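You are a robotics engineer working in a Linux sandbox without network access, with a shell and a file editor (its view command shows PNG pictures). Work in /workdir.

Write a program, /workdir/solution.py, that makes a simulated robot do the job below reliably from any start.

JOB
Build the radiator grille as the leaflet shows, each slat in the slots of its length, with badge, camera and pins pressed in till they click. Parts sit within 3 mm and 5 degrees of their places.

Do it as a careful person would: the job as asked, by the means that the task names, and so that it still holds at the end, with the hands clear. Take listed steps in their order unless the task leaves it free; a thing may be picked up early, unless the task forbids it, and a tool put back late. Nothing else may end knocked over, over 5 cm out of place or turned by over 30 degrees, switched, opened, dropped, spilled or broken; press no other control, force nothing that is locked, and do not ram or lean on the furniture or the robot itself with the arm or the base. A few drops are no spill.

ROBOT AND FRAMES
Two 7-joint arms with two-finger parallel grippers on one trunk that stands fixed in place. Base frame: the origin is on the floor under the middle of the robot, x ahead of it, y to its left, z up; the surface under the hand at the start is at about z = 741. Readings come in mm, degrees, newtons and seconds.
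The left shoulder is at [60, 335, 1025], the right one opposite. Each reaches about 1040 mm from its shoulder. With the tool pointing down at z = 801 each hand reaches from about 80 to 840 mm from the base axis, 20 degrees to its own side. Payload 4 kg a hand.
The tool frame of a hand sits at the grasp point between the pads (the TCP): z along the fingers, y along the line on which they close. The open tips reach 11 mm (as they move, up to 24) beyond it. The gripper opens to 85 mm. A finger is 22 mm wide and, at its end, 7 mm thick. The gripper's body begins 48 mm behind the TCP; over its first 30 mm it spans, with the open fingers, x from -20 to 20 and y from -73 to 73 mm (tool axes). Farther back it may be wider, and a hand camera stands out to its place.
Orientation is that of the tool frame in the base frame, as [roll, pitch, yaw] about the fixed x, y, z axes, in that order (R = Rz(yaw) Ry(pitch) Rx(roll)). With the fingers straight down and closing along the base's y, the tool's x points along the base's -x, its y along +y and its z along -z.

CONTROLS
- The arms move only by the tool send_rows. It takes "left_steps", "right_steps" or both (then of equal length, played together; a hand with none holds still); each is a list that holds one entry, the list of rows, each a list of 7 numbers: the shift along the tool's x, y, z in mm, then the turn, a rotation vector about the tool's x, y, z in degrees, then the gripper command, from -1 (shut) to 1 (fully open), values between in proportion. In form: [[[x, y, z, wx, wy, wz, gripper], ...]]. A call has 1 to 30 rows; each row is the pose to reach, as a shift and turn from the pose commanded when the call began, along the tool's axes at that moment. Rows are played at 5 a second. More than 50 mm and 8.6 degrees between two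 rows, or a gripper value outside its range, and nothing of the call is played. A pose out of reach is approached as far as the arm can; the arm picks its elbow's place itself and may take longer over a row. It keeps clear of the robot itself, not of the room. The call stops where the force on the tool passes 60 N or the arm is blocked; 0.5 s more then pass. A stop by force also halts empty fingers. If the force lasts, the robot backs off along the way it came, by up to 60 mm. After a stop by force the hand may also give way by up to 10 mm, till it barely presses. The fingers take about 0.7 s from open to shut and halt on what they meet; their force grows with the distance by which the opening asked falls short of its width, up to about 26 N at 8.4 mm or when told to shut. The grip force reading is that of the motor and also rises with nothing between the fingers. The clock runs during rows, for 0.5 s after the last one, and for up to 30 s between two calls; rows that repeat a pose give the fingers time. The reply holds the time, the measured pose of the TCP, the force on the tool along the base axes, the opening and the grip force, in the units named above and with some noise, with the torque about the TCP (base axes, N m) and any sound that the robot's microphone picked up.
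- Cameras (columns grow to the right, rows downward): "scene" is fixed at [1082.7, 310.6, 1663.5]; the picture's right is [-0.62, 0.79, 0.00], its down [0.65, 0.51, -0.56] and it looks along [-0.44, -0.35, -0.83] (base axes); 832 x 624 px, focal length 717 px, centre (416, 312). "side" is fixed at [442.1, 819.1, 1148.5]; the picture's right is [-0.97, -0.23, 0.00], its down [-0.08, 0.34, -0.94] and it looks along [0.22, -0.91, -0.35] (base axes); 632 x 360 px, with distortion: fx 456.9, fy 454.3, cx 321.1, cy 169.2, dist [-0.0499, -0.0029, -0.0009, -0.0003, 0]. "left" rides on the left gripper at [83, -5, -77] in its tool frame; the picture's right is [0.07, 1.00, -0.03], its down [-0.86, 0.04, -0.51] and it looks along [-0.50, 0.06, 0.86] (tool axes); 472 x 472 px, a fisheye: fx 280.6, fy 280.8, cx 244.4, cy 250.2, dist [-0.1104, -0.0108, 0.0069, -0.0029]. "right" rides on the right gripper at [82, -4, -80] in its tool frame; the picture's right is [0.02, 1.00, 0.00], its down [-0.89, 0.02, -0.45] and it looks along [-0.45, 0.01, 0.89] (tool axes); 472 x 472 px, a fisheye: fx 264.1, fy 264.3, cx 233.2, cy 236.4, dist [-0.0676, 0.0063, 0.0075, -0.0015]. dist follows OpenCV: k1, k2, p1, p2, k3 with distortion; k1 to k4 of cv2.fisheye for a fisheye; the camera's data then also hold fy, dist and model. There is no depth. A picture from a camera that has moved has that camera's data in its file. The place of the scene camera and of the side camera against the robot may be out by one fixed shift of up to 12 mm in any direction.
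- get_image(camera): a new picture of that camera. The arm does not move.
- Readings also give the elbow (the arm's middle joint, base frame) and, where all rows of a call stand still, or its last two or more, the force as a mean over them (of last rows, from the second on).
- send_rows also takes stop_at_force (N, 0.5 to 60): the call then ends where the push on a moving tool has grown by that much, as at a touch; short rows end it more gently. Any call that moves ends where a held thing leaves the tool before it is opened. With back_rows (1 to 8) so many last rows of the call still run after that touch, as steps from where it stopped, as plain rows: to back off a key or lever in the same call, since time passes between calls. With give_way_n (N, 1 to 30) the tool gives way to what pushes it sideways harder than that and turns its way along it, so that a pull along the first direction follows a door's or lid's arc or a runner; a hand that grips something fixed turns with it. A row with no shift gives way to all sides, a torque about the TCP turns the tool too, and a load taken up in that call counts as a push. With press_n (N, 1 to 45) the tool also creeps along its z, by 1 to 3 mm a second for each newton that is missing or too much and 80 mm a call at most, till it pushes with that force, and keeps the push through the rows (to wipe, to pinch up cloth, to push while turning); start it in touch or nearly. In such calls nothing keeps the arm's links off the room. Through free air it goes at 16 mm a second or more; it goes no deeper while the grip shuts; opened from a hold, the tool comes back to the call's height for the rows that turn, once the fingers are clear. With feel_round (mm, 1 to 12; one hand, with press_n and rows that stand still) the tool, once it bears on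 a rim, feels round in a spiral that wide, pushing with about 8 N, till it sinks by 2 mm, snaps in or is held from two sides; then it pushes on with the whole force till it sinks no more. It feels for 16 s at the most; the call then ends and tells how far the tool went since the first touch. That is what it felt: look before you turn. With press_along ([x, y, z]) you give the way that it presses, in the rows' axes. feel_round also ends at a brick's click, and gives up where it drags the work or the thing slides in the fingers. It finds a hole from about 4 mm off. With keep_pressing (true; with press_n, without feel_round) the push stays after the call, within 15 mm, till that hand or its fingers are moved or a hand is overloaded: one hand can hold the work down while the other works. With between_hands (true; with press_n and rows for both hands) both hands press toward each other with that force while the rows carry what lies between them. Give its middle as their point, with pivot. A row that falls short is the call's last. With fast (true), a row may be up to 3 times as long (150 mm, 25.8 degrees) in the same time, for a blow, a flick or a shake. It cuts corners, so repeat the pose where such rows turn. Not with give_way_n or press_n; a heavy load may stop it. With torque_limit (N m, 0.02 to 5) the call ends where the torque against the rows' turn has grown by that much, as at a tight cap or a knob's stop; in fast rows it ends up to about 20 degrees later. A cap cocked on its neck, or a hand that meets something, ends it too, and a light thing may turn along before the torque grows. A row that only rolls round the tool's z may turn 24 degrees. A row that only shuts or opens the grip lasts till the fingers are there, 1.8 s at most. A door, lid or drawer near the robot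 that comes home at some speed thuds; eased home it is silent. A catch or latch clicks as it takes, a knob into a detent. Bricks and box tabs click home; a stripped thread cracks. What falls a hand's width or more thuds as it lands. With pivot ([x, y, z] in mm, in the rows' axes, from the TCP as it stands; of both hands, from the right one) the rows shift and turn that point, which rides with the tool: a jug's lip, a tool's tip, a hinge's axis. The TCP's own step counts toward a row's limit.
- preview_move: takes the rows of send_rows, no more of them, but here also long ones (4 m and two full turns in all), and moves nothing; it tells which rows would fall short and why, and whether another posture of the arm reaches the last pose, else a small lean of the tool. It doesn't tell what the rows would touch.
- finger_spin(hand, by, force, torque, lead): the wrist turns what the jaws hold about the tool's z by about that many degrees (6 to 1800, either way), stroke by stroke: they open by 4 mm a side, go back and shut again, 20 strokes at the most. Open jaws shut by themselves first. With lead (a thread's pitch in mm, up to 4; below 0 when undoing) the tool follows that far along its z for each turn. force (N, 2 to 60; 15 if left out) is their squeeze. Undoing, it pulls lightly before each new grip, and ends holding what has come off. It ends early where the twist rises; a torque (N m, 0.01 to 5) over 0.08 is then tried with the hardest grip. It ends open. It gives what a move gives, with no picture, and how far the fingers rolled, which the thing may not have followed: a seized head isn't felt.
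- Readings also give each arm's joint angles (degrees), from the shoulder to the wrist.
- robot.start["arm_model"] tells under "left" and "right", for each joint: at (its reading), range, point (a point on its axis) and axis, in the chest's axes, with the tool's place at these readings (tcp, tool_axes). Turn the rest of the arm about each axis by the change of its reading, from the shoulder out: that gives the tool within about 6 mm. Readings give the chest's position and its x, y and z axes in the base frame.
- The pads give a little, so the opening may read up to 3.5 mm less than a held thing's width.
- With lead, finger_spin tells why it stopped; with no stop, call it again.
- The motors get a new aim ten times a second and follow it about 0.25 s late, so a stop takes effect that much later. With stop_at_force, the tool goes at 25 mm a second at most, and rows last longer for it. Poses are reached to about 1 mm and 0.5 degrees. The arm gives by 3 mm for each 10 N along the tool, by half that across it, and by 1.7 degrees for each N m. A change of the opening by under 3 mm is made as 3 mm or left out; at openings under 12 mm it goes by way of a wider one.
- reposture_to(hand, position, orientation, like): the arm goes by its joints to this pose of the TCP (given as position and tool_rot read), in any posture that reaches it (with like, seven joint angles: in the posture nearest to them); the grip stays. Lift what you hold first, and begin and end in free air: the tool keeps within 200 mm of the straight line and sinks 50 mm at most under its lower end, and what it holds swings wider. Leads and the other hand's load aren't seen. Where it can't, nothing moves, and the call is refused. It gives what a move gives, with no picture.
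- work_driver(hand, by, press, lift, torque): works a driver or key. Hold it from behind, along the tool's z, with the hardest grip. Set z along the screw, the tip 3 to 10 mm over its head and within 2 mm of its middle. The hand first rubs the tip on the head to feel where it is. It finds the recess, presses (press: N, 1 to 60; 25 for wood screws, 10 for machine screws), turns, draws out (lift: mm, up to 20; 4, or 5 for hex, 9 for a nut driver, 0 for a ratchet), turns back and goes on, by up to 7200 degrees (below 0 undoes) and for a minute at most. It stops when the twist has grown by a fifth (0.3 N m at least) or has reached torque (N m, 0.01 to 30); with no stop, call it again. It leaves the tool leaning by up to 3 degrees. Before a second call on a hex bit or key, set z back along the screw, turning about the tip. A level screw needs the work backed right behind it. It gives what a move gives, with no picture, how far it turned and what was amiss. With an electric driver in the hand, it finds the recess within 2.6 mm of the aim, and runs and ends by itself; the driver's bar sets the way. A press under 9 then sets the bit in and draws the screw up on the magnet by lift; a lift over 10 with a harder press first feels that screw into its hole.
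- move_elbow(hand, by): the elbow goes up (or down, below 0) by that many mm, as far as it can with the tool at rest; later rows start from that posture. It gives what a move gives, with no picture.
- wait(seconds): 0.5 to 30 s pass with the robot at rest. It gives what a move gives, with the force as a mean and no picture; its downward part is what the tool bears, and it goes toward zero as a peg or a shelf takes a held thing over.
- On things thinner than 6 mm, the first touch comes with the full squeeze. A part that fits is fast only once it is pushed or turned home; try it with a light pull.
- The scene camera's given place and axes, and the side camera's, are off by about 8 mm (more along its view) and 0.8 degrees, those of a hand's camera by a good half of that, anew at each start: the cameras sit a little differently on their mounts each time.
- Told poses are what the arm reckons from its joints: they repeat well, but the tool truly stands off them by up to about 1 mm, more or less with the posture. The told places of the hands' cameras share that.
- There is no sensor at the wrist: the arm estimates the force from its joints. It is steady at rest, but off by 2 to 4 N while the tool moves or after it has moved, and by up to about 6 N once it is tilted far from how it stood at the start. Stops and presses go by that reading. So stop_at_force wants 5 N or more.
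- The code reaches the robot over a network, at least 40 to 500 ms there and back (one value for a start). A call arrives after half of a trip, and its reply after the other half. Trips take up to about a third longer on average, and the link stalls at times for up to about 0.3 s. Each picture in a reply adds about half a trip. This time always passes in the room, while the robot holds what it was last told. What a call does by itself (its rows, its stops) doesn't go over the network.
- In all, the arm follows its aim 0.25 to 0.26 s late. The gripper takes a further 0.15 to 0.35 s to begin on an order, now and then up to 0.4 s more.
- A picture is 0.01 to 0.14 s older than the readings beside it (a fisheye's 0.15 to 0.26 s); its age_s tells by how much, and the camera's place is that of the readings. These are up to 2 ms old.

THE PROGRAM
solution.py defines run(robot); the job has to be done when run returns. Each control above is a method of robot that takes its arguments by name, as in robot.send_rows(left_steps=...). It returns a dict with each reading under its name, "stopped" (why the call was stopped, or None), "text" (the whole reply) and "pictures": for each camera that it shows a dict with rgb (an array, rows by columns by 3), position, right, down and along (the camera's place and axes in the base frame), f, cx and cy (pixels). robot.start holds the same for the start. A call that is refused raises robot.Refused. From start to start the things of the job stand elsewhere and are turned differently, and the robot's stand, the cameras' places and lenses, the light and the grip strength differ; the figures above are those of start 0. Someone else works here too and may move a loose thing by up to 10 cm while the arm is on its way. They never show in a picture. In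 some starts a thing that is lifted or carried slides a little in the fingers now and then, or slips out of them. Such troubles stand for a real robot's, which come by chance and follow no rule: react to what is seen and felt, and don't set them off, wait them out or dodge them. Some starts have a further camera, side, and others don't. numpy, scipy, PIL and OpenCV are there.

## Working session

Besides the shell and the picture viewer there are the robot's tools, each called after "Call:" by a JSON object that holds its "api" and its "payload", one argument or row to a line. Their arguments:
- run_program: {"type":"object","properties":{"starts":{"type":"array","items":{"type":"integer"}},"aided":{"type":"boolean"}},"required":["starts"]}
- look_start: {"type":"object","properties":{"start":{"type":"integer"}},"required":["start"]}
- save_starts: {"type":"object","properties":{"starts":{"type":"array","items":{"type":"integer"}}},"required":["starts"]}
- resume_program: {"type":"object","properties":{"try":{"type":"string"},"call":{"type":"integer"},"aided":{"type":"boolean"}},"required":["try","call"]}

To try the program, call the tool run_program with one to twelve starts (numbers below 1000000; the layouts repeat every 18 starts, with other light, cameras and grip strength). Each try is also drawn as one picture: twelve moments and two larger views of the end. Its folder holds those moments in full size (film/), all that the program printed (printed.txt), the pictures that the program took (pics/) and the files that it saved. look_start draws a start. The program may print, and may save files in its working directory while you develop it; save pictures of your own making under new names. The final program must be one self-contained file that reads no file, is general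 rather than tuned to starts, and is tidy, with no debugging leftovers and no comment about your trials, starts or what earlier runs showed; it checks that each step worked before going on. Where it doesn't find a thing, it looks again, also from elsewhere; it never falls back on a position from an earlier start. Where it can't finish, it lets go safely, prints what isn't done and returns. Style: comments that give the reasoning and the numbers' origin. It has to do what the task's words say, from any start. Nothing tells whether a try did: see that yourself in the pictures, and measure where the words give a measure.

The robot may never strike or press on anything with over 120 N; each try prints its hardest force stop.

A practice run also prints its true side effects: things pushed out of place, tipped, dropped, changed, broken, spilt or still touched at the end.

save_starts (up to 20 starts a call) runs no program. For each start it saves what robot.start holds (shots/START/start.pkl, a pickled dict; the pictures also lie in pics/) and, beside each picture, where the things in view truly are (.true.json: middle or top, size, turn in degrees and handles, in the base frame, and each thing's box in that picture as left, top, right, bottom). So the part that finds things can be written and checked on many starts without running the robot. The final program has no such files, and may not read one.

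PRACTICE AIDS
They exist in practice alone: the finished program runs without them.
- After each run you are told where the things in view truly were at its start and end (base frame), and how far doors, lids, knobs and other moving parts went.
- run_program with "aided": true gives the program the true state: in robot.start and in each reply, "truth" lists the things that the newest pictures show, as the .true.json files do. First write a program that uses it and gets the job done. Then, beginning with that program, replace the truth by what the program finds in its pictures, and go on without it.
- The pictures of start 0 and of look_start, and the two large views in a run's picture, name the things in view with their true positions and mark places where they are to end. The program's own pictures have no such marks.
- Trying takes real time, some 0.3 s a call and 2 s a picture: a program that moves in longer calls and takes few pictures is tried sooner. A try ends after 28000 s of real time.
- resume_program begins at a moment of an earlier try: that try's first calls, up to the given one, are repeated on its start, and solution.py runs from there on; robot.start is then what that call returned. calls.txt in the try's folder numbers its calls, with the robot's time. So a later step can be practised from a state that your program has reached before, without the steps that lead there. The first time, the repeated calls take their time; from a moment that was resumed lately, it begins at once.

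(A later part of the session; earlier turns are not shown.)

```bash
cd /workdir && cat src/10_core.py src/20_hand.py
```

```text
import collections
import functools
import itertools
import math

import cv2
import numpy as np
from scipy.optimize import least_squares
from scipy.spatial.transform import Rotation

UP = np.array([0.0, 0.0, 1.0])


class Failed(Exception):
    """A step that didn't work out; the text says which."""


class Dropped(Failed):
    """A part has left the fingers on its way."""


# ----------------------------------------------------------------------------------------------
# Frames
# ----------------------------------------------------------------------------------------------

class Frame:
    """A rigid pose: origin p and axes R (columns) in its parent's frame."""

    def __init__(self, p, R=np.eye(3)):
        self.p, self.R = np.array(p, float), np.array(R, float)

    def __call__(self, points):
        return np.asarray(points, float) @ self.R.T + self.p

    def __mul__(self, other):
        return Frame(self(other.p), self.R @ other.R)

    def inverse(self):
        return Frame(-self.p @ self.R, self.R.T)

    def local(self, points):
        return (np.asarray(points, float) - self.p) @ self.R

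    def moved(self, shift):
        return Frame(self.p + shift, self.R)

    def at_height(self, z):
        return Frame([self.p[0], self.p[1], z], self.R)

    @property
    def yaw(self):
        return math.degrees(math.atan2(self.R[1, 0], self.R[0, 0]))


def turn(yaw, lean=0.0, roll=0.0):
    return Rotation.from_euler("ZYX", [yaw, -lean, roll], degrees=True).as_matrix()


# At yaw 0 and lean 0 the fingers point down, close along y, and the camera is on the far side.
# That is half a turn from the start, where the last joint is close to its end. Leaning swings
# the fingertips away from the robot, which adds reach and lifts the camera clear of the leaflet.
FINGERS_DOWN = np.diag([1.0, -1.0, -1.0])


def tool_axes(yaw, lean, roll=0.0):
    return turn(yaw, lean, roll) @ FINGERS_DOWN


def tool_angles(R):
    return Rotation.from_matrix(R @ FINGERS_DOWN).as_euler("ZYX", degrees=True) * [1, -1, 1]


def wrap(angle, period=360.0):
    return (angle + period / 2) % period - period / 2


def norm(v):
    return np.linalg.norm(v, axis=-1)


def unit(v):
    return v / (norm(v)[..., None] + 1e-12)


def crosses_box(eye, points, low, high):
    """Whether the sight lines from eye to the points pass through an axis-parallel box."""
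    step = np.where(np.abs(points - eye) < 1e-9, 1e-9, points - eye)
    a, b = (np.asarray(low) - eye) / step, (np.asarray(high) - eye) / step
    enter, leave = np.minimum(a, b).max(-1), np.maximum(a, b).min(-1)
    return (enter < leave) & (enter < 1) & (leave > 0)


# ----------------------------------------------------------------------------------------------
# Hands
# ----------------------------------------------------------------------------------------------

OPEN = 85.0          # widest opening
PAD_HALF = 11.0      # half a finger's width
TIP = 24.0           # the shut fingertips beyond the TCP
FINGER = 13.0        # a finger's thickness just behind its thin tip
WRIST = 310.0        # from the TCP back to the wrist joint (arm_model)
REACH = (275, 716)   # shoulder to wrist with the elbow bent between 140 and 25 degrees
EYE = (82, 0, -80)   # the hand camera in the tool's frame
TOUCH = 10.0         # a push that stands clear of the force estimate's 2 to 4 N of error
CREEP = 0.3          # pushed up, the arm yields about its shoulder: outward too, by this share
CRUISE = 880.0       # at this height the fingers pass 50 mm or more over the work
BACK_LINE = 720.0    # on the robot's side of this x the hand is clear of the leaflet and the can
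ROW_MM, ROW_DEGREES, ROWS = 45.0, 8.0, 30   # within the limits of send_rows


def tip_length(gap):
    """The fingertips draw back by 13 mm as they open, most of it near the end."""
    return TIP - 13 * (gap / OPEN) ** 3


def blend(a, b, share):
    """A pose between two others. Blending the angles keeps the wrist from its stop at yaw 180."""
    start, end = tool_angles(a.R), tool_angles(b.R)
    return Frame(a.p + (b.p - a.p) * share, tool_axes(*(start + (end - start) * share)))


def shares(distance, angle, step, ease):
    """The parts of a way that are done after each row; easing out keeps the arm from swinging."""
    count = max(1, math.ceil(distance / step), math.ceil(angle / ROW_DEGREES))
    ending = [count - 0.4, count - 0.1] if ease and distance / count > 12 else []
    return np.array([*range(1, count), *ending, count]) / count


class Hand:
    """One arm with its gripper and camera."""

    def __init__(self, robot, name):
        self.robot, self.name = robot, name
        self.side = 1 if name == "left" else -1
        self.opening, self.holds = OPEN, False
        self.read(robot.start)
        self.aim = self.pose                   # the commanded pose, from which rows are reckoned
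        self.shoulder = np.add(robot.start["chest position"],
                               robot.start["arm_model"][name]["point"][1])
        self.mounts = []                       # the camera's told place on the hand, per picture
        self.correction = Frame([0, 0, 0])     # its true place against the told one
        self.base = None                       # the grille's base, as this arm reckons it
        self.clicked = False                   # the part that it is fitting has snapped in

    def read(self, reply):
        name = self.name
        axes = Rotation.from_euler("xyz", reply[name + "_tool_rot"], degrees=True).as_matrix()
        self.pose = Frame(reply[name + "_position"], axes)
        self.gap = reply[name + "_finger_gap"]
        self.force = np.array(reply.get(name + "_mean force", reply[name + "_force"]), float)
        self.joints = reply[name + "_joint angles"]

    def slack(self, pose):
        """By how many mm the wrist is inside its comfortable range at this pose."""
        span = norm(pose([0, 0, -WRIST]) - self.shoulder)
        return min(span - REACH[0], REACH[1] - span)

    def reaches(self, pose):
        """Whether it can come down to this pose from above."""
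        return abs(tool_angles(pose.R)[0]) < 140 and min(self.slack(pose), self.slack(pose.moved(50 * UP))) > 0

    def within_reach(self, pose):
        """The pose, shifted if need be; the elbow's stops lie 20 mm beyond the comfortable range."""
        arm = pose([0, 0, -WRIST]) - self.shoulder
        return pose.moved(unit(arm) * (np.clip(norm(arm), REACH[0] - 15, REACH[1] + 15) - norm(arm)))

    def inward(self):
        """The level direction to the shoulder. Loaded from below, the arm creeps the other way."""
        return unit((self.shoulder - self.pose.p) * [1, 1, 0])

    def rows(self, poses):
        grip = float(np.clip(2 * self.opening / OPEN - 1, -1, 1))
        steps = [self.aim.inverse() * pose for pose in poses]
        return [[*step.p.tolist(), *Rotation.from_matrix(step.R).as_rotvec(degrees=True).tolist(),
                 grip] for step in steps]

    def path(self, goals, step):
        poses = []
        for last, goal in zip([self.aim, *goals], goals):
            angle = norm(tool_angles(goal.R) - tool_angles(last.R))
            poses += [self.within_reach(blend(last, goal, share))
                      for share in shares(norm(goal.p - last.p), angle, step, goal is goals[-1])]
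        return poses

    def move(self, *goals, opening=None, step=ROW_MM):
        """Goes through free air by way of these poses, and comes to rest."""
        if opening is not None:
            self.opening = opening
        trouble = play({self: self.path(goals, step) + [self.within_reach(goals[-1])] * 2})
        if trouble:
            raise Failed(f"the {self.name} hand didn't get there ({trouble})")

    def feel(self, goal, force=TOUCH, step=2.0):
        """Goes slowly toward the goal; tells whether a touch stopped it."""
        return bool(play({self: self.path([goal], step)}, stop_at_force=force))

    def travel(self, goal, opening=None, step=ROW_MM):
        """Goes up, across and down; far places are entered and left straight along x."""
        start, height = self.aim, max(goal.p[2], CRUISE)
        way = [start.at_height(height)] if start.p[2] < CRUISE - 20 else []
        if abs(goal.p[1] - start.p[1]) > 60:
            way += [Frame([BACK_LINE, end.p[1], height], end.R)
                    for end in (start, goal) if end.p[0] > BACK_LINE]
        self.move(*way, goal.at_height(height), goal, opening=opening, step=step)

    def downward(self):
        """The way to push straight down: slanted so as to offset the arm's creeping."""
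        return CREEP * self.inward() - UP

    def push(self, force):
        """Pushes down till the force has grown by so much, and eases off."""
        depth = 15 + 1.3 * force               # the outstretched arm yields 1.3 mm a newton
        self.feel(self.aim.moved(depth * self.downward()), force, max(2, depth / (ROWS - 2)))

    def feel_round(self):
        """Searches 3 mm round the spot for where the held part sinks in."""
        way = unit(0.1 * self.inward() - UP)
        if not play({self: [self.aim] * 20}, press_n=TOUCH, feel_round=3,
                    press_along=(way @ self.aim.R).tolist()):
            self.push(6)                       # after a touch the commanded pose is known again

    def rise(self, by):
        """Leaves a touch slowly, straight up, and learns the commanded pose anew."""
        self.move(self.pose.moved(by * UP), step=10)
        self.aim = self.pose

    def grip(self, opening):
        grip_with([self], opening)

    def release(self, by=4.5):
        """Opens, by no more than there is room for between the slats, and draws off."""
        self.grip(min(self.gap + by, OPEN))
        self.rise(35)

    def face_forward(self):
        """Makes the half turn from the start pose, away from the last joint's nearer stop."""
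        model = self.robot.start["arm_model"][self.name]
        sense = np.sign(np.dot(model["axis"][6], model["tool_axes"][2]))
        by = min((self.pose.yaw + k for k in (-360, 0, 360)),
                 key=lambda angle: abs(self.joints[6] + sense * angle))
        rows = [[0, 0, 0, 0, 0, by * min(k / 12, 1), 1] for k in range(1, 15)]
        self.read(self.robot.send_rows(**{self.name + "_steps": [rows]}))
        self.aim = self.pose

    def park(self):
        """Rises, waits at its own side, and brings a strayed elbow back up."""
        home = Frame([440, 500 * self.side, 960], tool_axes(0, 15))
        if norm(self.pose.p - home.p) > 10:
            self.travel(home)
        if abs(self.joints[2]) > 35:
            try:
                self.read(self.robot.reposture_to(
                    hand=self.name, position=home.p.tolist(), orientation=[180, -15, 0],
                    like=[-25, 15, 0, 110, 0, 40, 20]))
                self.aim = self.pose
            except self.robot.Refused:
                pass                           # the posture it has will do as well

    def look(self):
        picture = self.robot.get_image(camera=self.name)["pictures"][self.name]
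        view = View(picture, self)
        self.mounts.append(self.pose.inverse() * view.told)
        # The camera's place is told without noise, so with the mean mount it gives the finer pose.
        mount = Frame(np.mean([m.p for m in self.mounts], 0),
                      Rotation.from_matrix([m.R for m in self.mounts]).mean().as_matrix())
        self.pose = view.tool = view.told * mount.inverse()
        return view

    def look_from(self, spot, yaw, lean):
        self.travel(eye_pose(spot, yaw, lean), OPEN)
        return self.look()

    def look_at(self, spot, yaw=0.0, lean=15.0):
        """A close picture from as straight above as the fingers and the arm's reach allow.

        From there an error in height doesn't show sideways, and an error of the camera's aim is
        the same for a part and its seat.
        """
        for lean in sorted(range(-10, 51, 5), key=lambda other: abs(other - lean)):
            eye = spot + turn(yaw, max(0, lean - 25)) @ UP * 180
            if self.slack(eye_pose(eye, yaw, lean)) > -15:
                return self.look_from(eye, yaw, lean)
        raise Failed(f"the {self.name} hand can't get over {np.round(spot)}")


def play(paths, **options):
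    """Plays equally long lists of poses, one per hand; returns why it ended early, if it did."""
    robot, count = next((hand.robot, len(poses)) for hand, poses in paths.items())
    for first in range(0, count, ROWS):
        last = min(first + ROWS, count)
        steps = {hand.name + "_steps": [hand.rows(poses[first:last])] for hand, poses in paths.items()}
        reply = robot.send_rows(**steps, **options)
        trouble = reply["stopped"] or next((key for key in reply if "out of reach" in key), None)
        holders = [hand for hand in paths if hand.holds]
        for hand, poses in paths.items():
            hand.read(reply)
            hand.clicked |= "snap" in reply.get("heard", "")
            # The tool lands about 0.3 mm from its aim by chance; only more tells of a new aim.
            astray = trouble or norm(hand.pose.p - poses[last - 1].p) > 4
            hand.aim = blend(poses[last - 1], hand.pose, 1.0 if astray else 0.25)
            if hand.gap < 2 or (trouble and "left the tool" in trouble and f"{hand.name} hand" in trouble):
                hand.holds = False
        if not all(hand.holds for hand in holders):
            raise Dropped("it slipped out of the fingers")
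        if trouble:
            return trouble
    return None


def grip_with(hands, opening):
    for hand in hands:
        hand.opening, hand.holds = opening, False
    play({hand: [hand.aim] * 3 for hand in hands})
    for hand in hands:
        hand.holds = opening == 0 and hand.gap > 2


def eye_pose(spot, yaw, lean):
    """The tool's pose that puts its camera at this spot."""
    axes = tool_axes(yaw, lean)
    return Frame(np.asarray(spot, float) - axes @ EYE, axes)
```

```bash
cd /workdir && cat src/50_chart.py src/60_scene.py
```

```text
# ----------------------------------------------------------------------------------------------
# The table from above
# ----------------------------------------------------------------------------------------------

class Blob:
    """A patch of a chart: its middle, the yaw of its long axis, and its sizes."""

    def __init__(self, points, pitch):
        self.points, self.pitch = points, pitch
        along = np.linalg.eigh(np.cov(points.T))[1][:, 1]
        self.yaw = wrap(math.degrees(math.atan2(along[1], along[0])), 180)
        axes = turn(self.yaw)[:2, :2]
        low, high = (points @ axes).min(0), (points @ axes).max(0)
        self.middle = axes @ (low + high) / 2
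        self.length, self.width = high - low + pitch


def around(points, margin):
    low, high = np.min(points, 0) - margin, np.max(points, 0) + margin
    return low[0], high[0], low[1], high[1]


class Chart:
    """Pictures merged into maps from straight above; each spot comes from the steepest views."""

    def __init__(self, views, table, area, pitch):
        self.views, self.table, self.pitch = views, table, pitch
        self.points, self.layers = level_grid(area, table, pitch), {}

    def layer(self, height):
        """The tones at this height over the table; -1 where no picture shows the spot."""
        if height not in self.layers:
            points = self.points + height * UP
            total = np.zeros((5, *points.shape[:2]), np.float32)
            for view in self.views:
                weight = np.clip(unit(view.camera.p - points)[..., 2] - 0.68, 0, 1) ** 4
                near = weight > 0
                near[near] = view.sees(points[near])
                if near.any():
                    uv = view.project(points[near])
                    total[:4, near] += weight[near] * [sample(t, uv) for t in view.tones(self.table)]
                    total[4, near] += weight[near]
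            self.layers[height] = np.where(total[4] > 0, total[:4] / np.maximum(total[4], 1e-30), -1)
        return self.layers[height]

    def cells(self, points):
        cells = np.rint((points[..., :2] - self.points[0, 0, :2]) / self.pitch).astype(int)
        return tuple(np.clip(cells[..., i], 0, self.points.shape[i] - 1) for i in (0, 1))

    def mask(self, outline, margin=0.0):
        """The cells inside an outline that is widened (or narrowed) by the margin."""
        corners = np.int32(16 * (outline[:, 1::-1] - self.points[0, 0, 1::-1]) / self.pitch)
        mask = cv2.fillPoly(np.zeros(self.points.shape[:2], np.uint8), [corners], 1, shift=4)
        return (cv2.dilate if margin > 0 else cv2.erode)(mask, disc(abs(margin) / self.pitch)) > 0

    def broad(self, mask, width):
        """What is left of a mask without all that is narrower than the width."""
        mask = cv2.morphologyEx(mask.astype(np.uint8), cv2.MORPH_CLOSE, disc(3 / self.pitch))
        return cv2.morphologyEx(mask, cv2.MORPH_OPEN, disc(width / 2 / self.pitch)) > 0

    def blobs(self, mask, join=0.0):
        """Connected patches, with gaps of up to join mm bridged."""
        count, labels = cv2.connectedComponents(cv2.dilate(mask.astype(np.uint8), disc(join / 2 / self.pitch)))
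        points, labels = self.points[mask][:, :2], labels[mask]
        return [Blob(points[labels == i], self.pitch) for i in range(1, count)
                if np.sum(labels == i) * self.pitch ** 2 > 60]


class Thing:
    """A loose part as last seen: place is a level frame under its middle; kind None if unknown."""

    def __init__(self, kind, place, rest=UPRIGHT, likeness=1.0, sure=False):
        self.kind, self.place, self.rest, self.likeness = kind, place, rest, likeness
        self.sure = sure           # seen from close by, or in its rack
        self.awkward = not kind    # has to be moved to a free spot first
        self.width = np.ptp(stencil(kind, rest)[1][:, 1]) if kind else 0

    @property
    def on_stem(self):
        return self.kind in ROUND and self.rest == UPRIGHT and self.sure


@functools.cache
def stencil(kind, rest):
    """A resting part from above: its pose, its top's points, their tones, and a ring round it."""
    shape, axes = SHAPES[kind], turn(0, *rest)
    corners = np.vstack([body.corners for body in shape.bodies]) @ axes.T
    low, high = corners.min(0), corners.max(0)
    pose = Frame([*-(low + high)[:2] / 2, -low[2]], axes)
    grid = level_grid((-60, 61, -30, 31), 0, 1.5)
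    eye, points = pose.local(1e5 * UP), pose.local(grid.reshape(-1, 3))
    entries = np.array([body.entry(eye, points) for body in shape.bodies])
    inside = np.isfinite(entries.min(0))
    top = np.column_stack([grid.reshape(-1, 3)[inside, :2], 1e5 * (1 - entries.min(0)[inside])])
    tones = np.array([body.tone for body in shape.bodies])[entries.argmin(0)[inside]]
    distance = cv2.distanceTransform(np.uint8(~inside).reshape(grid.shape[:2]), cv2.DIST_L2, 3)
    return pose, top, tones, grid[(distance > 3.5) & (distance < 4.5)]


def match(chart, kind, rest, scale, spots, yaws, stride=1):
    """The part at that of the spots and yaws where its stencil is most like the chart."""
    _, top, tones, _ = stencil(kind, rest)
    top, tones = top[::stride] * scale, tones[::stride]
    heights, index = np.unique(np.rint(top[:, 2] / 4).astype(int) * 4, return_inverse=True)
    layers = np.maximum([chart.layer(height) for height in heights], 0)
    cells = (chart.cells(spots[:, None] + (top @ turn(yaw).T)[:, :2]) for yaw in yaws)
    likeness = np.array([layers[index, tones, rows, columns].mean(1) for rows, columns in cells])
    i, j = np.unravel_index(likeness.argmax(), likeness.shape)
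    return Thing(kind, Frame([*spots[j], chart.table], turn(yaws[i])), rest, likeness[i, j])


def identify(views, table, scale, blob, kinds):
    """The parts, and their ways of resting, that explain a patch."""
    chart, found = Chart(views, table, around(blob.points, 40), 0.75), []
    spots = blob.points[::max(1, len(blob.points) // 300)]
    slender = blob.width < min(30, blob.length / 2.2)
    for kind, rest in ((kind, rest) for kind in kinds for rest in RESTS[kind]):
        top = stencil(kind, rest)[1]
        yaws = [blob.yaw + by for by in range(0, 360, 4) if abs(wrap(by, 180)) < 9 or not slender]
        rough = match(chart, kind, rest, scale, spots, yaws, 1 + len(top) // 150 * 2).place
        near = rough.p[:2] + level_grid((-3, 3.1, -3, 3.1), 0, 0.75).reshape(-1, 3)[:, :2]
        yaws = np.add.outer([rough.yaw, rough.yaw + 180], range(-3, 4)).ravel()
        thing = match(chart, kind, rest, scale, near, yaws)
        # A standing slat is so narrow that blur spoils much of it: less likeness is asked of it.
        least = 0.4 if kind in SLAT_LENGTHS and rest == UPRIGHT else 0.65
        found.append(((thing.likeness - least) * len(top), thing))
    thing = max(found, key=lambda entry: entry[0])[1]
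    _, top, _, ring = stencil(thing.kind, thing.rest)
    crowded = np.abs(chart.layer(8)[GREY][chart.cells(thing.place(ring * scale))]).mean() > 0.4
    if thing.likeness < 0.6 or crowded:
        return [unknown(blob, table, scale)]
    # Seen aslant, a part smears by up to 12 mm. What lies farther out is a neighbour.
    local = thing.place.local(lifted(blob.points, table))
    rest = blob.points[(np.abs(local) > np.abs(top).max(0) * scale + 12).any(1)]
    if len(rest) * blob.pitch ** 2 < 250:
        return [thing]
    return [thing, *identify(views, table, scale, Blob(rest, blob.pitch), kinds)]


def unknown(blob, z, scale):
    thing = Thing(None, Frame([*blob.middle, z], turn(blob.yaw)), likeness=0)
    thing.width = blob.width / scale
    return thing


def find_blobs(chart, known):
    """What is on the table, leaving out the floor, the leaflet and the known mask."""
    low, high = chart.layer(8)[GREY], chart.layer(24)[GREY]
    not_table = np.maximum(np.abs(low), np.abs(high)) > 0.4
    # The bar can smear to over 60 mm, but nowhere to 90.
    _, labels = cv2.connectedComponents(np.uint8(chart.broad(not_table, 60)))
    broad = np.isin(labels, labels[chart.broad(not_table, 90)]) & (labels > 0)
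    broad = cv2.dilate(np.uint8(broad), disc(4 / chart.pitch)) > 0
    blobs = chart.blobs(((low > 0.5) | (high > 0.5)) & ~known & ~broad, 3)
    # What runs out of the pictures is seen only in part, or is tall and no part of the grille.
    border = cv2.dilate(np.uint8(high < 0), disc(2), borderValue=1) > 0
    # Glare, knots and the fringes of known things are nowhere as plain as a part is.
    return [blob for blob in blobs if border[chart.cells(blob.points)].mean() < 0.05 and blob.length < 300
            and np.sum(low[chart.cells(blob.points)] > 0.85) * chart.pitch ** 2 > 40]


def find_changes(before, after, table, height, on_chrome):
    """Where two pictures from one place differ by more than 2 mm of shift would explain."""
    chart = Chart([], height, around([after.camera.p], 170), 1)
    seen = before.sees(chart.points) & after.sees(chart.points)
    old, new = (np.log(sample(blur(view.grey, 0.8), view.project(chart.points)) + 15)
                for view in (before, after))
    new -= np.median((new - old)[seen])
    change = np.maximum(new - cv2.dilate(old, disc(2)), cv2.erode(old, disc(2)) - new)
    if not on_chrome:          # a seated slat changes too, as it mirrors its new neighbour
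        chrome = sample(before.tones(table)[CHROME], before.project(chart.points))
        seen &= cv2.dilate(chrome, disc(3)) < 0.5
    return chart.blobs((change > 0.22) & seen, 8 if on_chrome else 18)


def find_base(chart):
    """The base is the big dark patch on which its outline and slots fit best."""
    fits = []
    for blob in chart.blobs(chart.broad(chart.layer(24)[BLACK] > 0.2, 60)):
        scale = blob.length / np.ptp(BASE_OUTLINE[:, 1])
        if 0.8 < scale < 1.35:
            axes = turn(wrap(blob.yaw + 90, 180))
            middle = (BASE_OUTLINE[:, 0].min() + BASE_OUTLINE[:, 0].max()) / 2
            guess = Frame([*blob.middle, chart.table] + axes @ [-middle, 0, BASE_TOP] * scale, axes)
            fits.append(Fit(chart.views, BASE, guess, scale, (5, 5, 1, 0, 0, 3, 3), (8, 5, 3, 2, 1.5)))
    return best_fit(fits)


def find_pattern(chart, layer, edges, scale, yaws):
    """Slides and turns outlines over a layer, which is to be full inside them and empty outside."""
    half, peak = int((norm(edges[:, 0]).max() + 10) * scale / chart.pitch), (0, None)
    for yaw in yaws:
        kernel = np.zeros((2 * half + 1,) * 2, np.float32)
        for aside, sign in ((-3.5, 1), (7, -1)):
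            cells = (edges[:, 0] + aside * edges[:, 3]) @ turn(yaw).T * scale / chart.pitch
            np.add.at(kernel, tuple(np.rint(cells[:, :2].T).astype(int) + half), sign / len(edges))
        score = cv2.filter2D(np.maximum(layer, 0), -1, kernel, borderType=cv2.BORDER_CONSTANT)
        if score.max() > peak[0]:
            peak = score.max(), Frame(chart.points.reshape(-1, 3)[score.argmax()], turn(yaw))
    return peak[1] if peak[0] > 0.35 else None


def find_surround(chart, scale, fallen):
    """The surround's pose or None. Once it has fallen it may lie askew on the base."""
    edges = np.vstack([rim(SURROUND_OUTER, 0), rim(SURROUND_INNER[::-1], 0)])
    doubt, fits = (5, 5, 10, 3, 10, 3) if fallen else (5, 5, 0, 0, 0, 3), []
    for foot in (0, 20, 36) if fallen else (0,):
        pose = find_pattern(chart, chart.layer(foot + 12)[CHROME], edges, scale, range(-90, 90, 2))
        if pose:
            fits.append(Fit(chart.views, SURROUND, pose.moved(foot * UP), scale, doubt, (8, 6, 3, 2)))
    fit = best_fit(fits)
    note("surround", [round(fit.score, 2) for fit in fits], fit and fit.pose)
    return fit.pose if fit and fit.score > 0.35 else None


def find_rack(chart, rack, scale, yaw):
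    """A rack's pose by the parts in it, or None. It is screwed down in line with the base."""
    heads = [SHAPES[kind].bodies[0] for kind, _ in rack]
    edges = np.vstack([rim(head.outline + [0, y], 0, spacing=9)
                       for head, (_, y) in zip(heads, rack)])
    layer = chart.layer(round(heads[0].high * scale) + 4)
    return find_pattern(chart, np.maximum(layer[BLACK], layer[BLUE]), edges, scale, (yaw, yaw + 180))


# ----------------------------------------------------------------------------------------------
# What is where
# ----------------------------------------------------------------------------------------------

TABLE = 741.0                            # its height by the task's words, good to about 1 cm
TABLE_AREA = (330, 1020, -780, 660)      # what the two hands can look at
FARTHEST = 890.0                         # no hand can take a part up beyond this x


class Scene:
    """What is known of the table, and the ways to find out more."""

    def __init__(self, hands, seats):
        self.hands, self.seats = hands, seats
        self.things = []           # loose parts, except the surround
        self.racks = []            # their poses
        self.surround = None       # its pose while it is loose
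        self.mishap = None         # where the part now wanted was lost
        self.scans = 0             # searches for the part now wanted
        self.shifts = itertools.cycle((0, 45, -45))      # each search looks from elsewhere
        self.table = self.base = self.scale = self.chart = None

    def sweep(self, hand, shift, turned=False):
        """Pictures of the hand's half of the table, and turned ones to calibrate its camera by."""
        middle, side = (250 if hand.side > 0 else -330) + shift, hand.side
        spots = [(x, middle + side * y, 1010, 0, 22 if x > 600 else 15) for x, y in
                 ((500, 215), (750, 215), (750, 0), (740, -215), (500, -215), (500, 0))]
        spots += [(x, middle + side * 50 + y, *rest) for x, y, *rest in turned * (
            (580, 40, 950, 60, 0), (520, 20, 950, 120, 0), (640, 0, 930, 0, -10),
            (580, -40, 950, -60, 0), (520, -20, 950, -120, 0))]
        views = [hand.look_from(spot[:3], *spot[3:]) for spot in spots]
        hand.park()
        return views

    def survey(self):
        """Calibrates the cameras, and finds the table, the base, the racks and the parts."""
        shift = next(self.shifts)
        views = {hand: self.sweep(hand, shift, turned=True) for hand in self.hands}
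        self.table = np.mean([calibrate(hand, own, TABLE) for hand, own in views.items()])
        self.chart = Chart(sum(views.values(), []), self.table, TABLE_AREA, 2)
        rough = find_base(self.chart)
        if not rough or rough.score < 0.3:
            raise Failed("the grille's base isn't found")
        # The two arms reckon places up to 2 mm apart, so each measures the base for itself.
        scales = []
        for hand in self.hands:
            close = [hand.look_from(rough.pose([x, y * hand.side, 160]), rough.pose.yaw, lean)
                     for x, y, lean in ((-45, 130, 15), (10, 0, 15), (-90, 0, 20), (-45, -70, 25))]
            fit = Fit(close, BASE, rough.pose, rough.scale, (2, 2, 2, 0, 0, 1, 1), (3, 2, 1, 1))
            note("base", hand.name, fit.pose, fit.scale, fit.score)
            hand.base = fit.pose
            scales.append(fit.scale)
            hand.park()
        self.base, self.scale = rough.pose, np.mean(scales)
        self.racks = [find_rack(self.chart, parts, self.scale, self.base.yaw) for _, parts in RACKS]
        if not all(self.racks):
            raise Failed("a rack isn't found")
        self.things = [Thing(kind, Frame(pose(np.multiply([0, y, RACK_FLOOR], self.scale)), self.base.R), sure=True)
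                       for pose, (_, parts) in zip(self.racks, RACKS) for kind, y in parts]
        self.take_stock()

    def scan(self):
        """Looks over the whole table again."""
        shift = next(self.shifts)
        self.scans += 1
        for hand in self.hands:
            hand.park()
        views = [view for hand in self.hands for view in self.sweep(hand, shift)]
        self.chart = Chart(views, self.table, TABLE_AREA, 2)
        self.take_stock()

    def wanted(self):
        """The kinds that may be lying about."""
        kinds = [seat.kind for seat in self.seats if not seat.filled]
        if kinds[0] in ROUND:
            return kinds[:1]
        return [kind for kind in SHAPES if kind in kinds and kind not in ROUND]

    def on_stems(self):
        return [thing for thing in self.things if thing.on_stem]

    def outline(self, pose, outline):
        return pose(lifted(outline, 0) * self.scale)

    def known(self, chart):
        """Masks the base, the leaflet behind it, the surround and the parts in the racks."""
        known = np.any([chart.mask(self.outline(self.base, outline), 6)
                        for outline in (BASE_OUTLINE, *LUGS, box(0, 300, 190))], 0)
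        if self.surround:
            known |= (chart.mask(self.outline(self.surround, SURROUND_OUTER), 6)
                      & ~chart.mask(self.outline(self.surround, SURROUND_INNER), -6))
        for pose, (outline, _) in zip(self.racks, RACKS):        # their screws and end faces
            known |= (chart.mask(self.outline(pose, outline), 4)
                      & ~chart.mask(self.outline(pose, outline * [3, 1]), -12))
        for thing in self.on_stems():
            known |= chart.mask(self.outline(thing.place, SHAPES[thing.kind].bodies[0].outline), 10)
        return known

    def take_stock(self):
        waiting = [seat.kind for seat in self.seats if not seat.filled]
        if "surround" in waiting:
            fallen = waiting[0] == "surround" and self.mishap is not None
            self.surround = find_surround(self.chart, self.scale, fallen)
        self.things = self.on_stems() + self.things_in(self.chart)
        note("stock", [(t.kind, t.rest[0] + t.rest[1], *t.place.p[:2].round().tolist(), round(float(t.likeness), 2)) for t in self.things if not t.on_stem])

    def things_in(self, chart, near=None):
        blobs = [blob for blob in find_blobs(chart, self.known(chart)) if blob.middle[0] < FARTHEST
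                 and (near is None or norm(blob.points - near[:2]).min() < 50)]
        return [thing for blob in blobs if self.wanted()
                for thing in identify(chart.views, self.table, self.scale, blob, self.wanted())]

    def choose(self, seat):
        """The part for a seat; failing that, what may yet turn out to be it; or None."""
        goal = self.base(seat.gate * self.scale) if self.mishap is None else self.mishap

        def doubt(thing):
            distance = norm((thing.place.p - goal)[:2])
            if thing.kind == seat.kind:
                return distance + 1000 * max(0, 0.75 - thing.likeness)
            near = self.mishap is not None and distance < 130
            if (near or self.scans > 1) and not (thing.kind and thing.sure):
                return distance + (3000 if thing.kind else 2000)
            return math.inf

        return min((thing for thing in self.things if doubt(thing) < math.inf), key=doubt, default=None)

    def forget(self, thing):
        self.things = [other for other in self.things if norm(other.place.p - thing.place.p) > 8]

    def inspect(self, hand, thing, yaw=0.0, lean=15.0):
        """Replaces what is known of a thing by what a close picture shows at its place."""
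        self.forget(thing)
        spot = thing.place.p
        view = hand.look_at(spot, yaw, lean)
        if thing.on_stem:
            fit = best_fit(Fit([view], SHAPES[thing.kind], thing.place.moved([x, y, 0]), self.scale,
                           (3, 3), (2.5, 1.5, 1)) for x in (-3, 0, 3) for y in (-3, 0, 3))
            seen = Thing(thing.kind, fit.pose, likeness=fit.score) if fit.score > 0.4 else None
        else:
            found = self.things_in(Chart([view], self.table, around([spot], 130), 1), spot)
            seen = min(found, key=lambda other: norm(other.place.p - spot), default=None)
            if seen and self.wanted()[0] in ROUND:
                seen = self.trace_round(view, seen)
            elif seen and seen.kind and seen.rest == UPRIGHT:
                seen = self.trace_strip(view, seen)
        if not seen:
            raise Failed("it isn't where it was")
        seen.sure = True
        self.forget(seen)
        self.things.append(seen)
        note("INSPECT", thing.kind, "->", seen.kind, seen.rest, seen.place, seen.likeness, tr(seen.place.p))
        return seen

    def trace_strip(self, view, thing):
        """A standing slat or bar by its edges. The bar's tabs differ, so both ways round count."""
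        fits = [Fit([view], SHAPES[thing.kind], thing.place * Frame([0, 0, 0], turn(half)),
                    self.scale, (3, 3, 0, 0, 0, 3)) for half in (0, 180)]
        fit = max(fits, key=lambda fit: fit.score if thing.kind == "centre bar" else fit.pose.R[0, 0])
        thing.place, thing.awkward = fit.pose, fit.score < 0.55
        note("fit", fit.score)
        return thing

    def trace_round(self, view, thing):
        """A round part out of its rack. It takes a slanting view to tell which end is up."""
        hand, kind, spot = view.hand, self.wanted()[0], thing.place.p
        views = [view, hand.look_from(spot + [-20, 110 * hand.side, 180], 0, 20)]
        fits = [(Fit(views, SHAPES[kind], Frame(spot, turn(self.base.yaw + by)), self.scale,
                     (4, 4, 4, 0, 0, 15 if rest[0] else 0), (5, 3, 2, 1),
                     resting=stencil(kind, rest)[0]), rest)
                for rest in RESTS[kind] for by in range(0, 360, 30 if rest[0] else 360)]
        fit, rest = max(fits, key=lambda entry: entry[0].score)
        note("round", [(r, round(max(f.score for f, q in fits if q == r), 2)) for r in RESTS[kind]])
        thing.awkward = True
        return Thing(kind, fit.pose, rest, fit.score) if fit.score > 0.45 else thing

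    def pose_of(self, hand, seat):
        return hand.base * Frame(seat.place * self.scale)

    def sight(self, hand, seat, yaw, lean):
        """A picture of an empty seat, and the seat's pose by the nearest part that bears it."""
        pose = self.pose_of(hand, seat)
        view = hand.look_at(pose.p + 5 * UP, yaw, lean)
        shape, guess = BASE, hand.base
        if seat.kind in ROUND:
            bearer = "surround" if seat.kind == "pin" else "centre bar"
            shape = SURROUND if seat.kind == "pin" else SHAPES[bearer].on_black()
            guess = next(self.pose_of(hand, other) for other in self.seats if other.kind == bearer)
        hiders = [(SHAPES[other.kind], self.pose_of(hand, other))
                  for other in self.seats if other.filled and other.kind in SHAPES
                  and (other.kind in ROUND) == (seat.kind in ROUND)]
        fit = Fit([view], shape, guess, self.scale, (1, 1, 0, 0, 0, 0.4), (2, 1, 1), hiders)
        note("SIGHT", seat.kind, hand.name, lean, pose.inverse() * fit.pose * guess.inverse() * pose, fit.score)
        return view, fit.pose * guess.inverse() * pose if fit.score > 0.25 else pose

    def shows_seated(self, views, seat):
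        """Whether the part's bright edges lie where they belong."""
        pose = self.pose_of(views[0].hand, seat)
        shape = SHAPES.get(seat.kind, SURROUND).on_black()
        fit = Fit(views, shape, pose, self.scale, (2, 2, 0, 0, 0, 2), (3, 2, 1.5))
        off = pose.inverse() * fit.pose
        note("SEATED?", seat.kind, off, fit.score, tr(pose.p + 10 * UP))
        return fit.score > 0.5 and norm(off.p) < 2 and abs(off.yaw) < 3

    def stray(self, before, after, kind):
        """What has come to lie on the base or against it between two pictures, or None."""
        outline = np.float32(self.outline(self.base, BASE_OUTLINE)[:, :2])
        blobs = [blob for blob in find_changes(before, after, self.table, self.base.p[2] + 10, kind in ROUND)
                 if any(cv2.pointPolygonTest(outline, point.tolist(), True) > -10
                        for point in blob.points[::10])]
        note("changes", [(len(b.points), b.middle.round().tolist(), round(b.length), round(b.width), round(b.yaw)) for b in blobs])
        blob = max(blobs, key=lambda blob: len(blob.points), default=None)
        return blob and unknown(blob, self.base.p[2], self.scale)

    def way_round(self, start, end):
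        """The corners to go by so as to pass the base on the robot's side."""
        first, last = self.base.local([start, end]) / self.scale
        road = [(x, y * side, 0) for x, y in ((-60, 204), (-122, 100), (-144, 20)) for side in (1, -1)]
        road = sorted((spot for spot in road if (spot[1] - first[1]) * (spot[1] - last[1]) <= 0),
                      key=lambda spot: abs(spot[1] - first[1]))
        way = []
        for spot in road:
            if first[0] + (last[0] - first[0]) * (spot[1] - first[1]) / (last[1] - first[1]) > spot[0]:
                way.append(self.base(np.multiply(spot, self.scale)))
                first = spot
        return way

    def has_room(self, pose):
        """Whether the hand and its camera stay clear of the leaflet, which leans back 30 degrees."""
        corners = [(x, y, z) for x, half, z in ((12, 30, 24), (25, 75, -48), (-25, 75, -48), (108, 25, -60))
                   for y in (-half, half)]
        x, y, z = self.base.at_height(self.table).local(pose(corners)).T
        return bool(np.all((x < 16 * self.scale + 5 + z / 2) | (np.abs(y) > 230)))

    def free_spot(self, hand, but=None):
        """The spot in the hand's easy reach that has the most bare table round it."""
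        chart = self.chart
        taken = chart.broad(np.abs(chart.layer(8)[GREY]) > 0.4, 60) | self.known(chart)
        if self.surround:
            taken |= chart.mask(self.outline(self.surround, SURROUND_OUTER))
        for pose, (outline, _) in zip(self.racks, RACKS):
            taken |= chart.mask(self.outline(pose, outline), 8)
        for thing in set(self.things) - {but}:
            half = 25 if thing.kind in ROUND else 50
            taken |= chart.mask(self.outline(thing.place, box(-half, half, thing.width / 2 + 12)))
        room = cv2.distanceTransform(np.uint8(~taken), cv2.DIST_L2, 5) * chart.pitch
        stretch = norm(chart.points[..., :2] - [500, 280 * hand.side])
        merit = np.where(stretch < 230, np.minimum(room, 100) - stretch / 10, -np.inf)
        return chart.points.reshape(-1, 3)[merit.argmax()]
```

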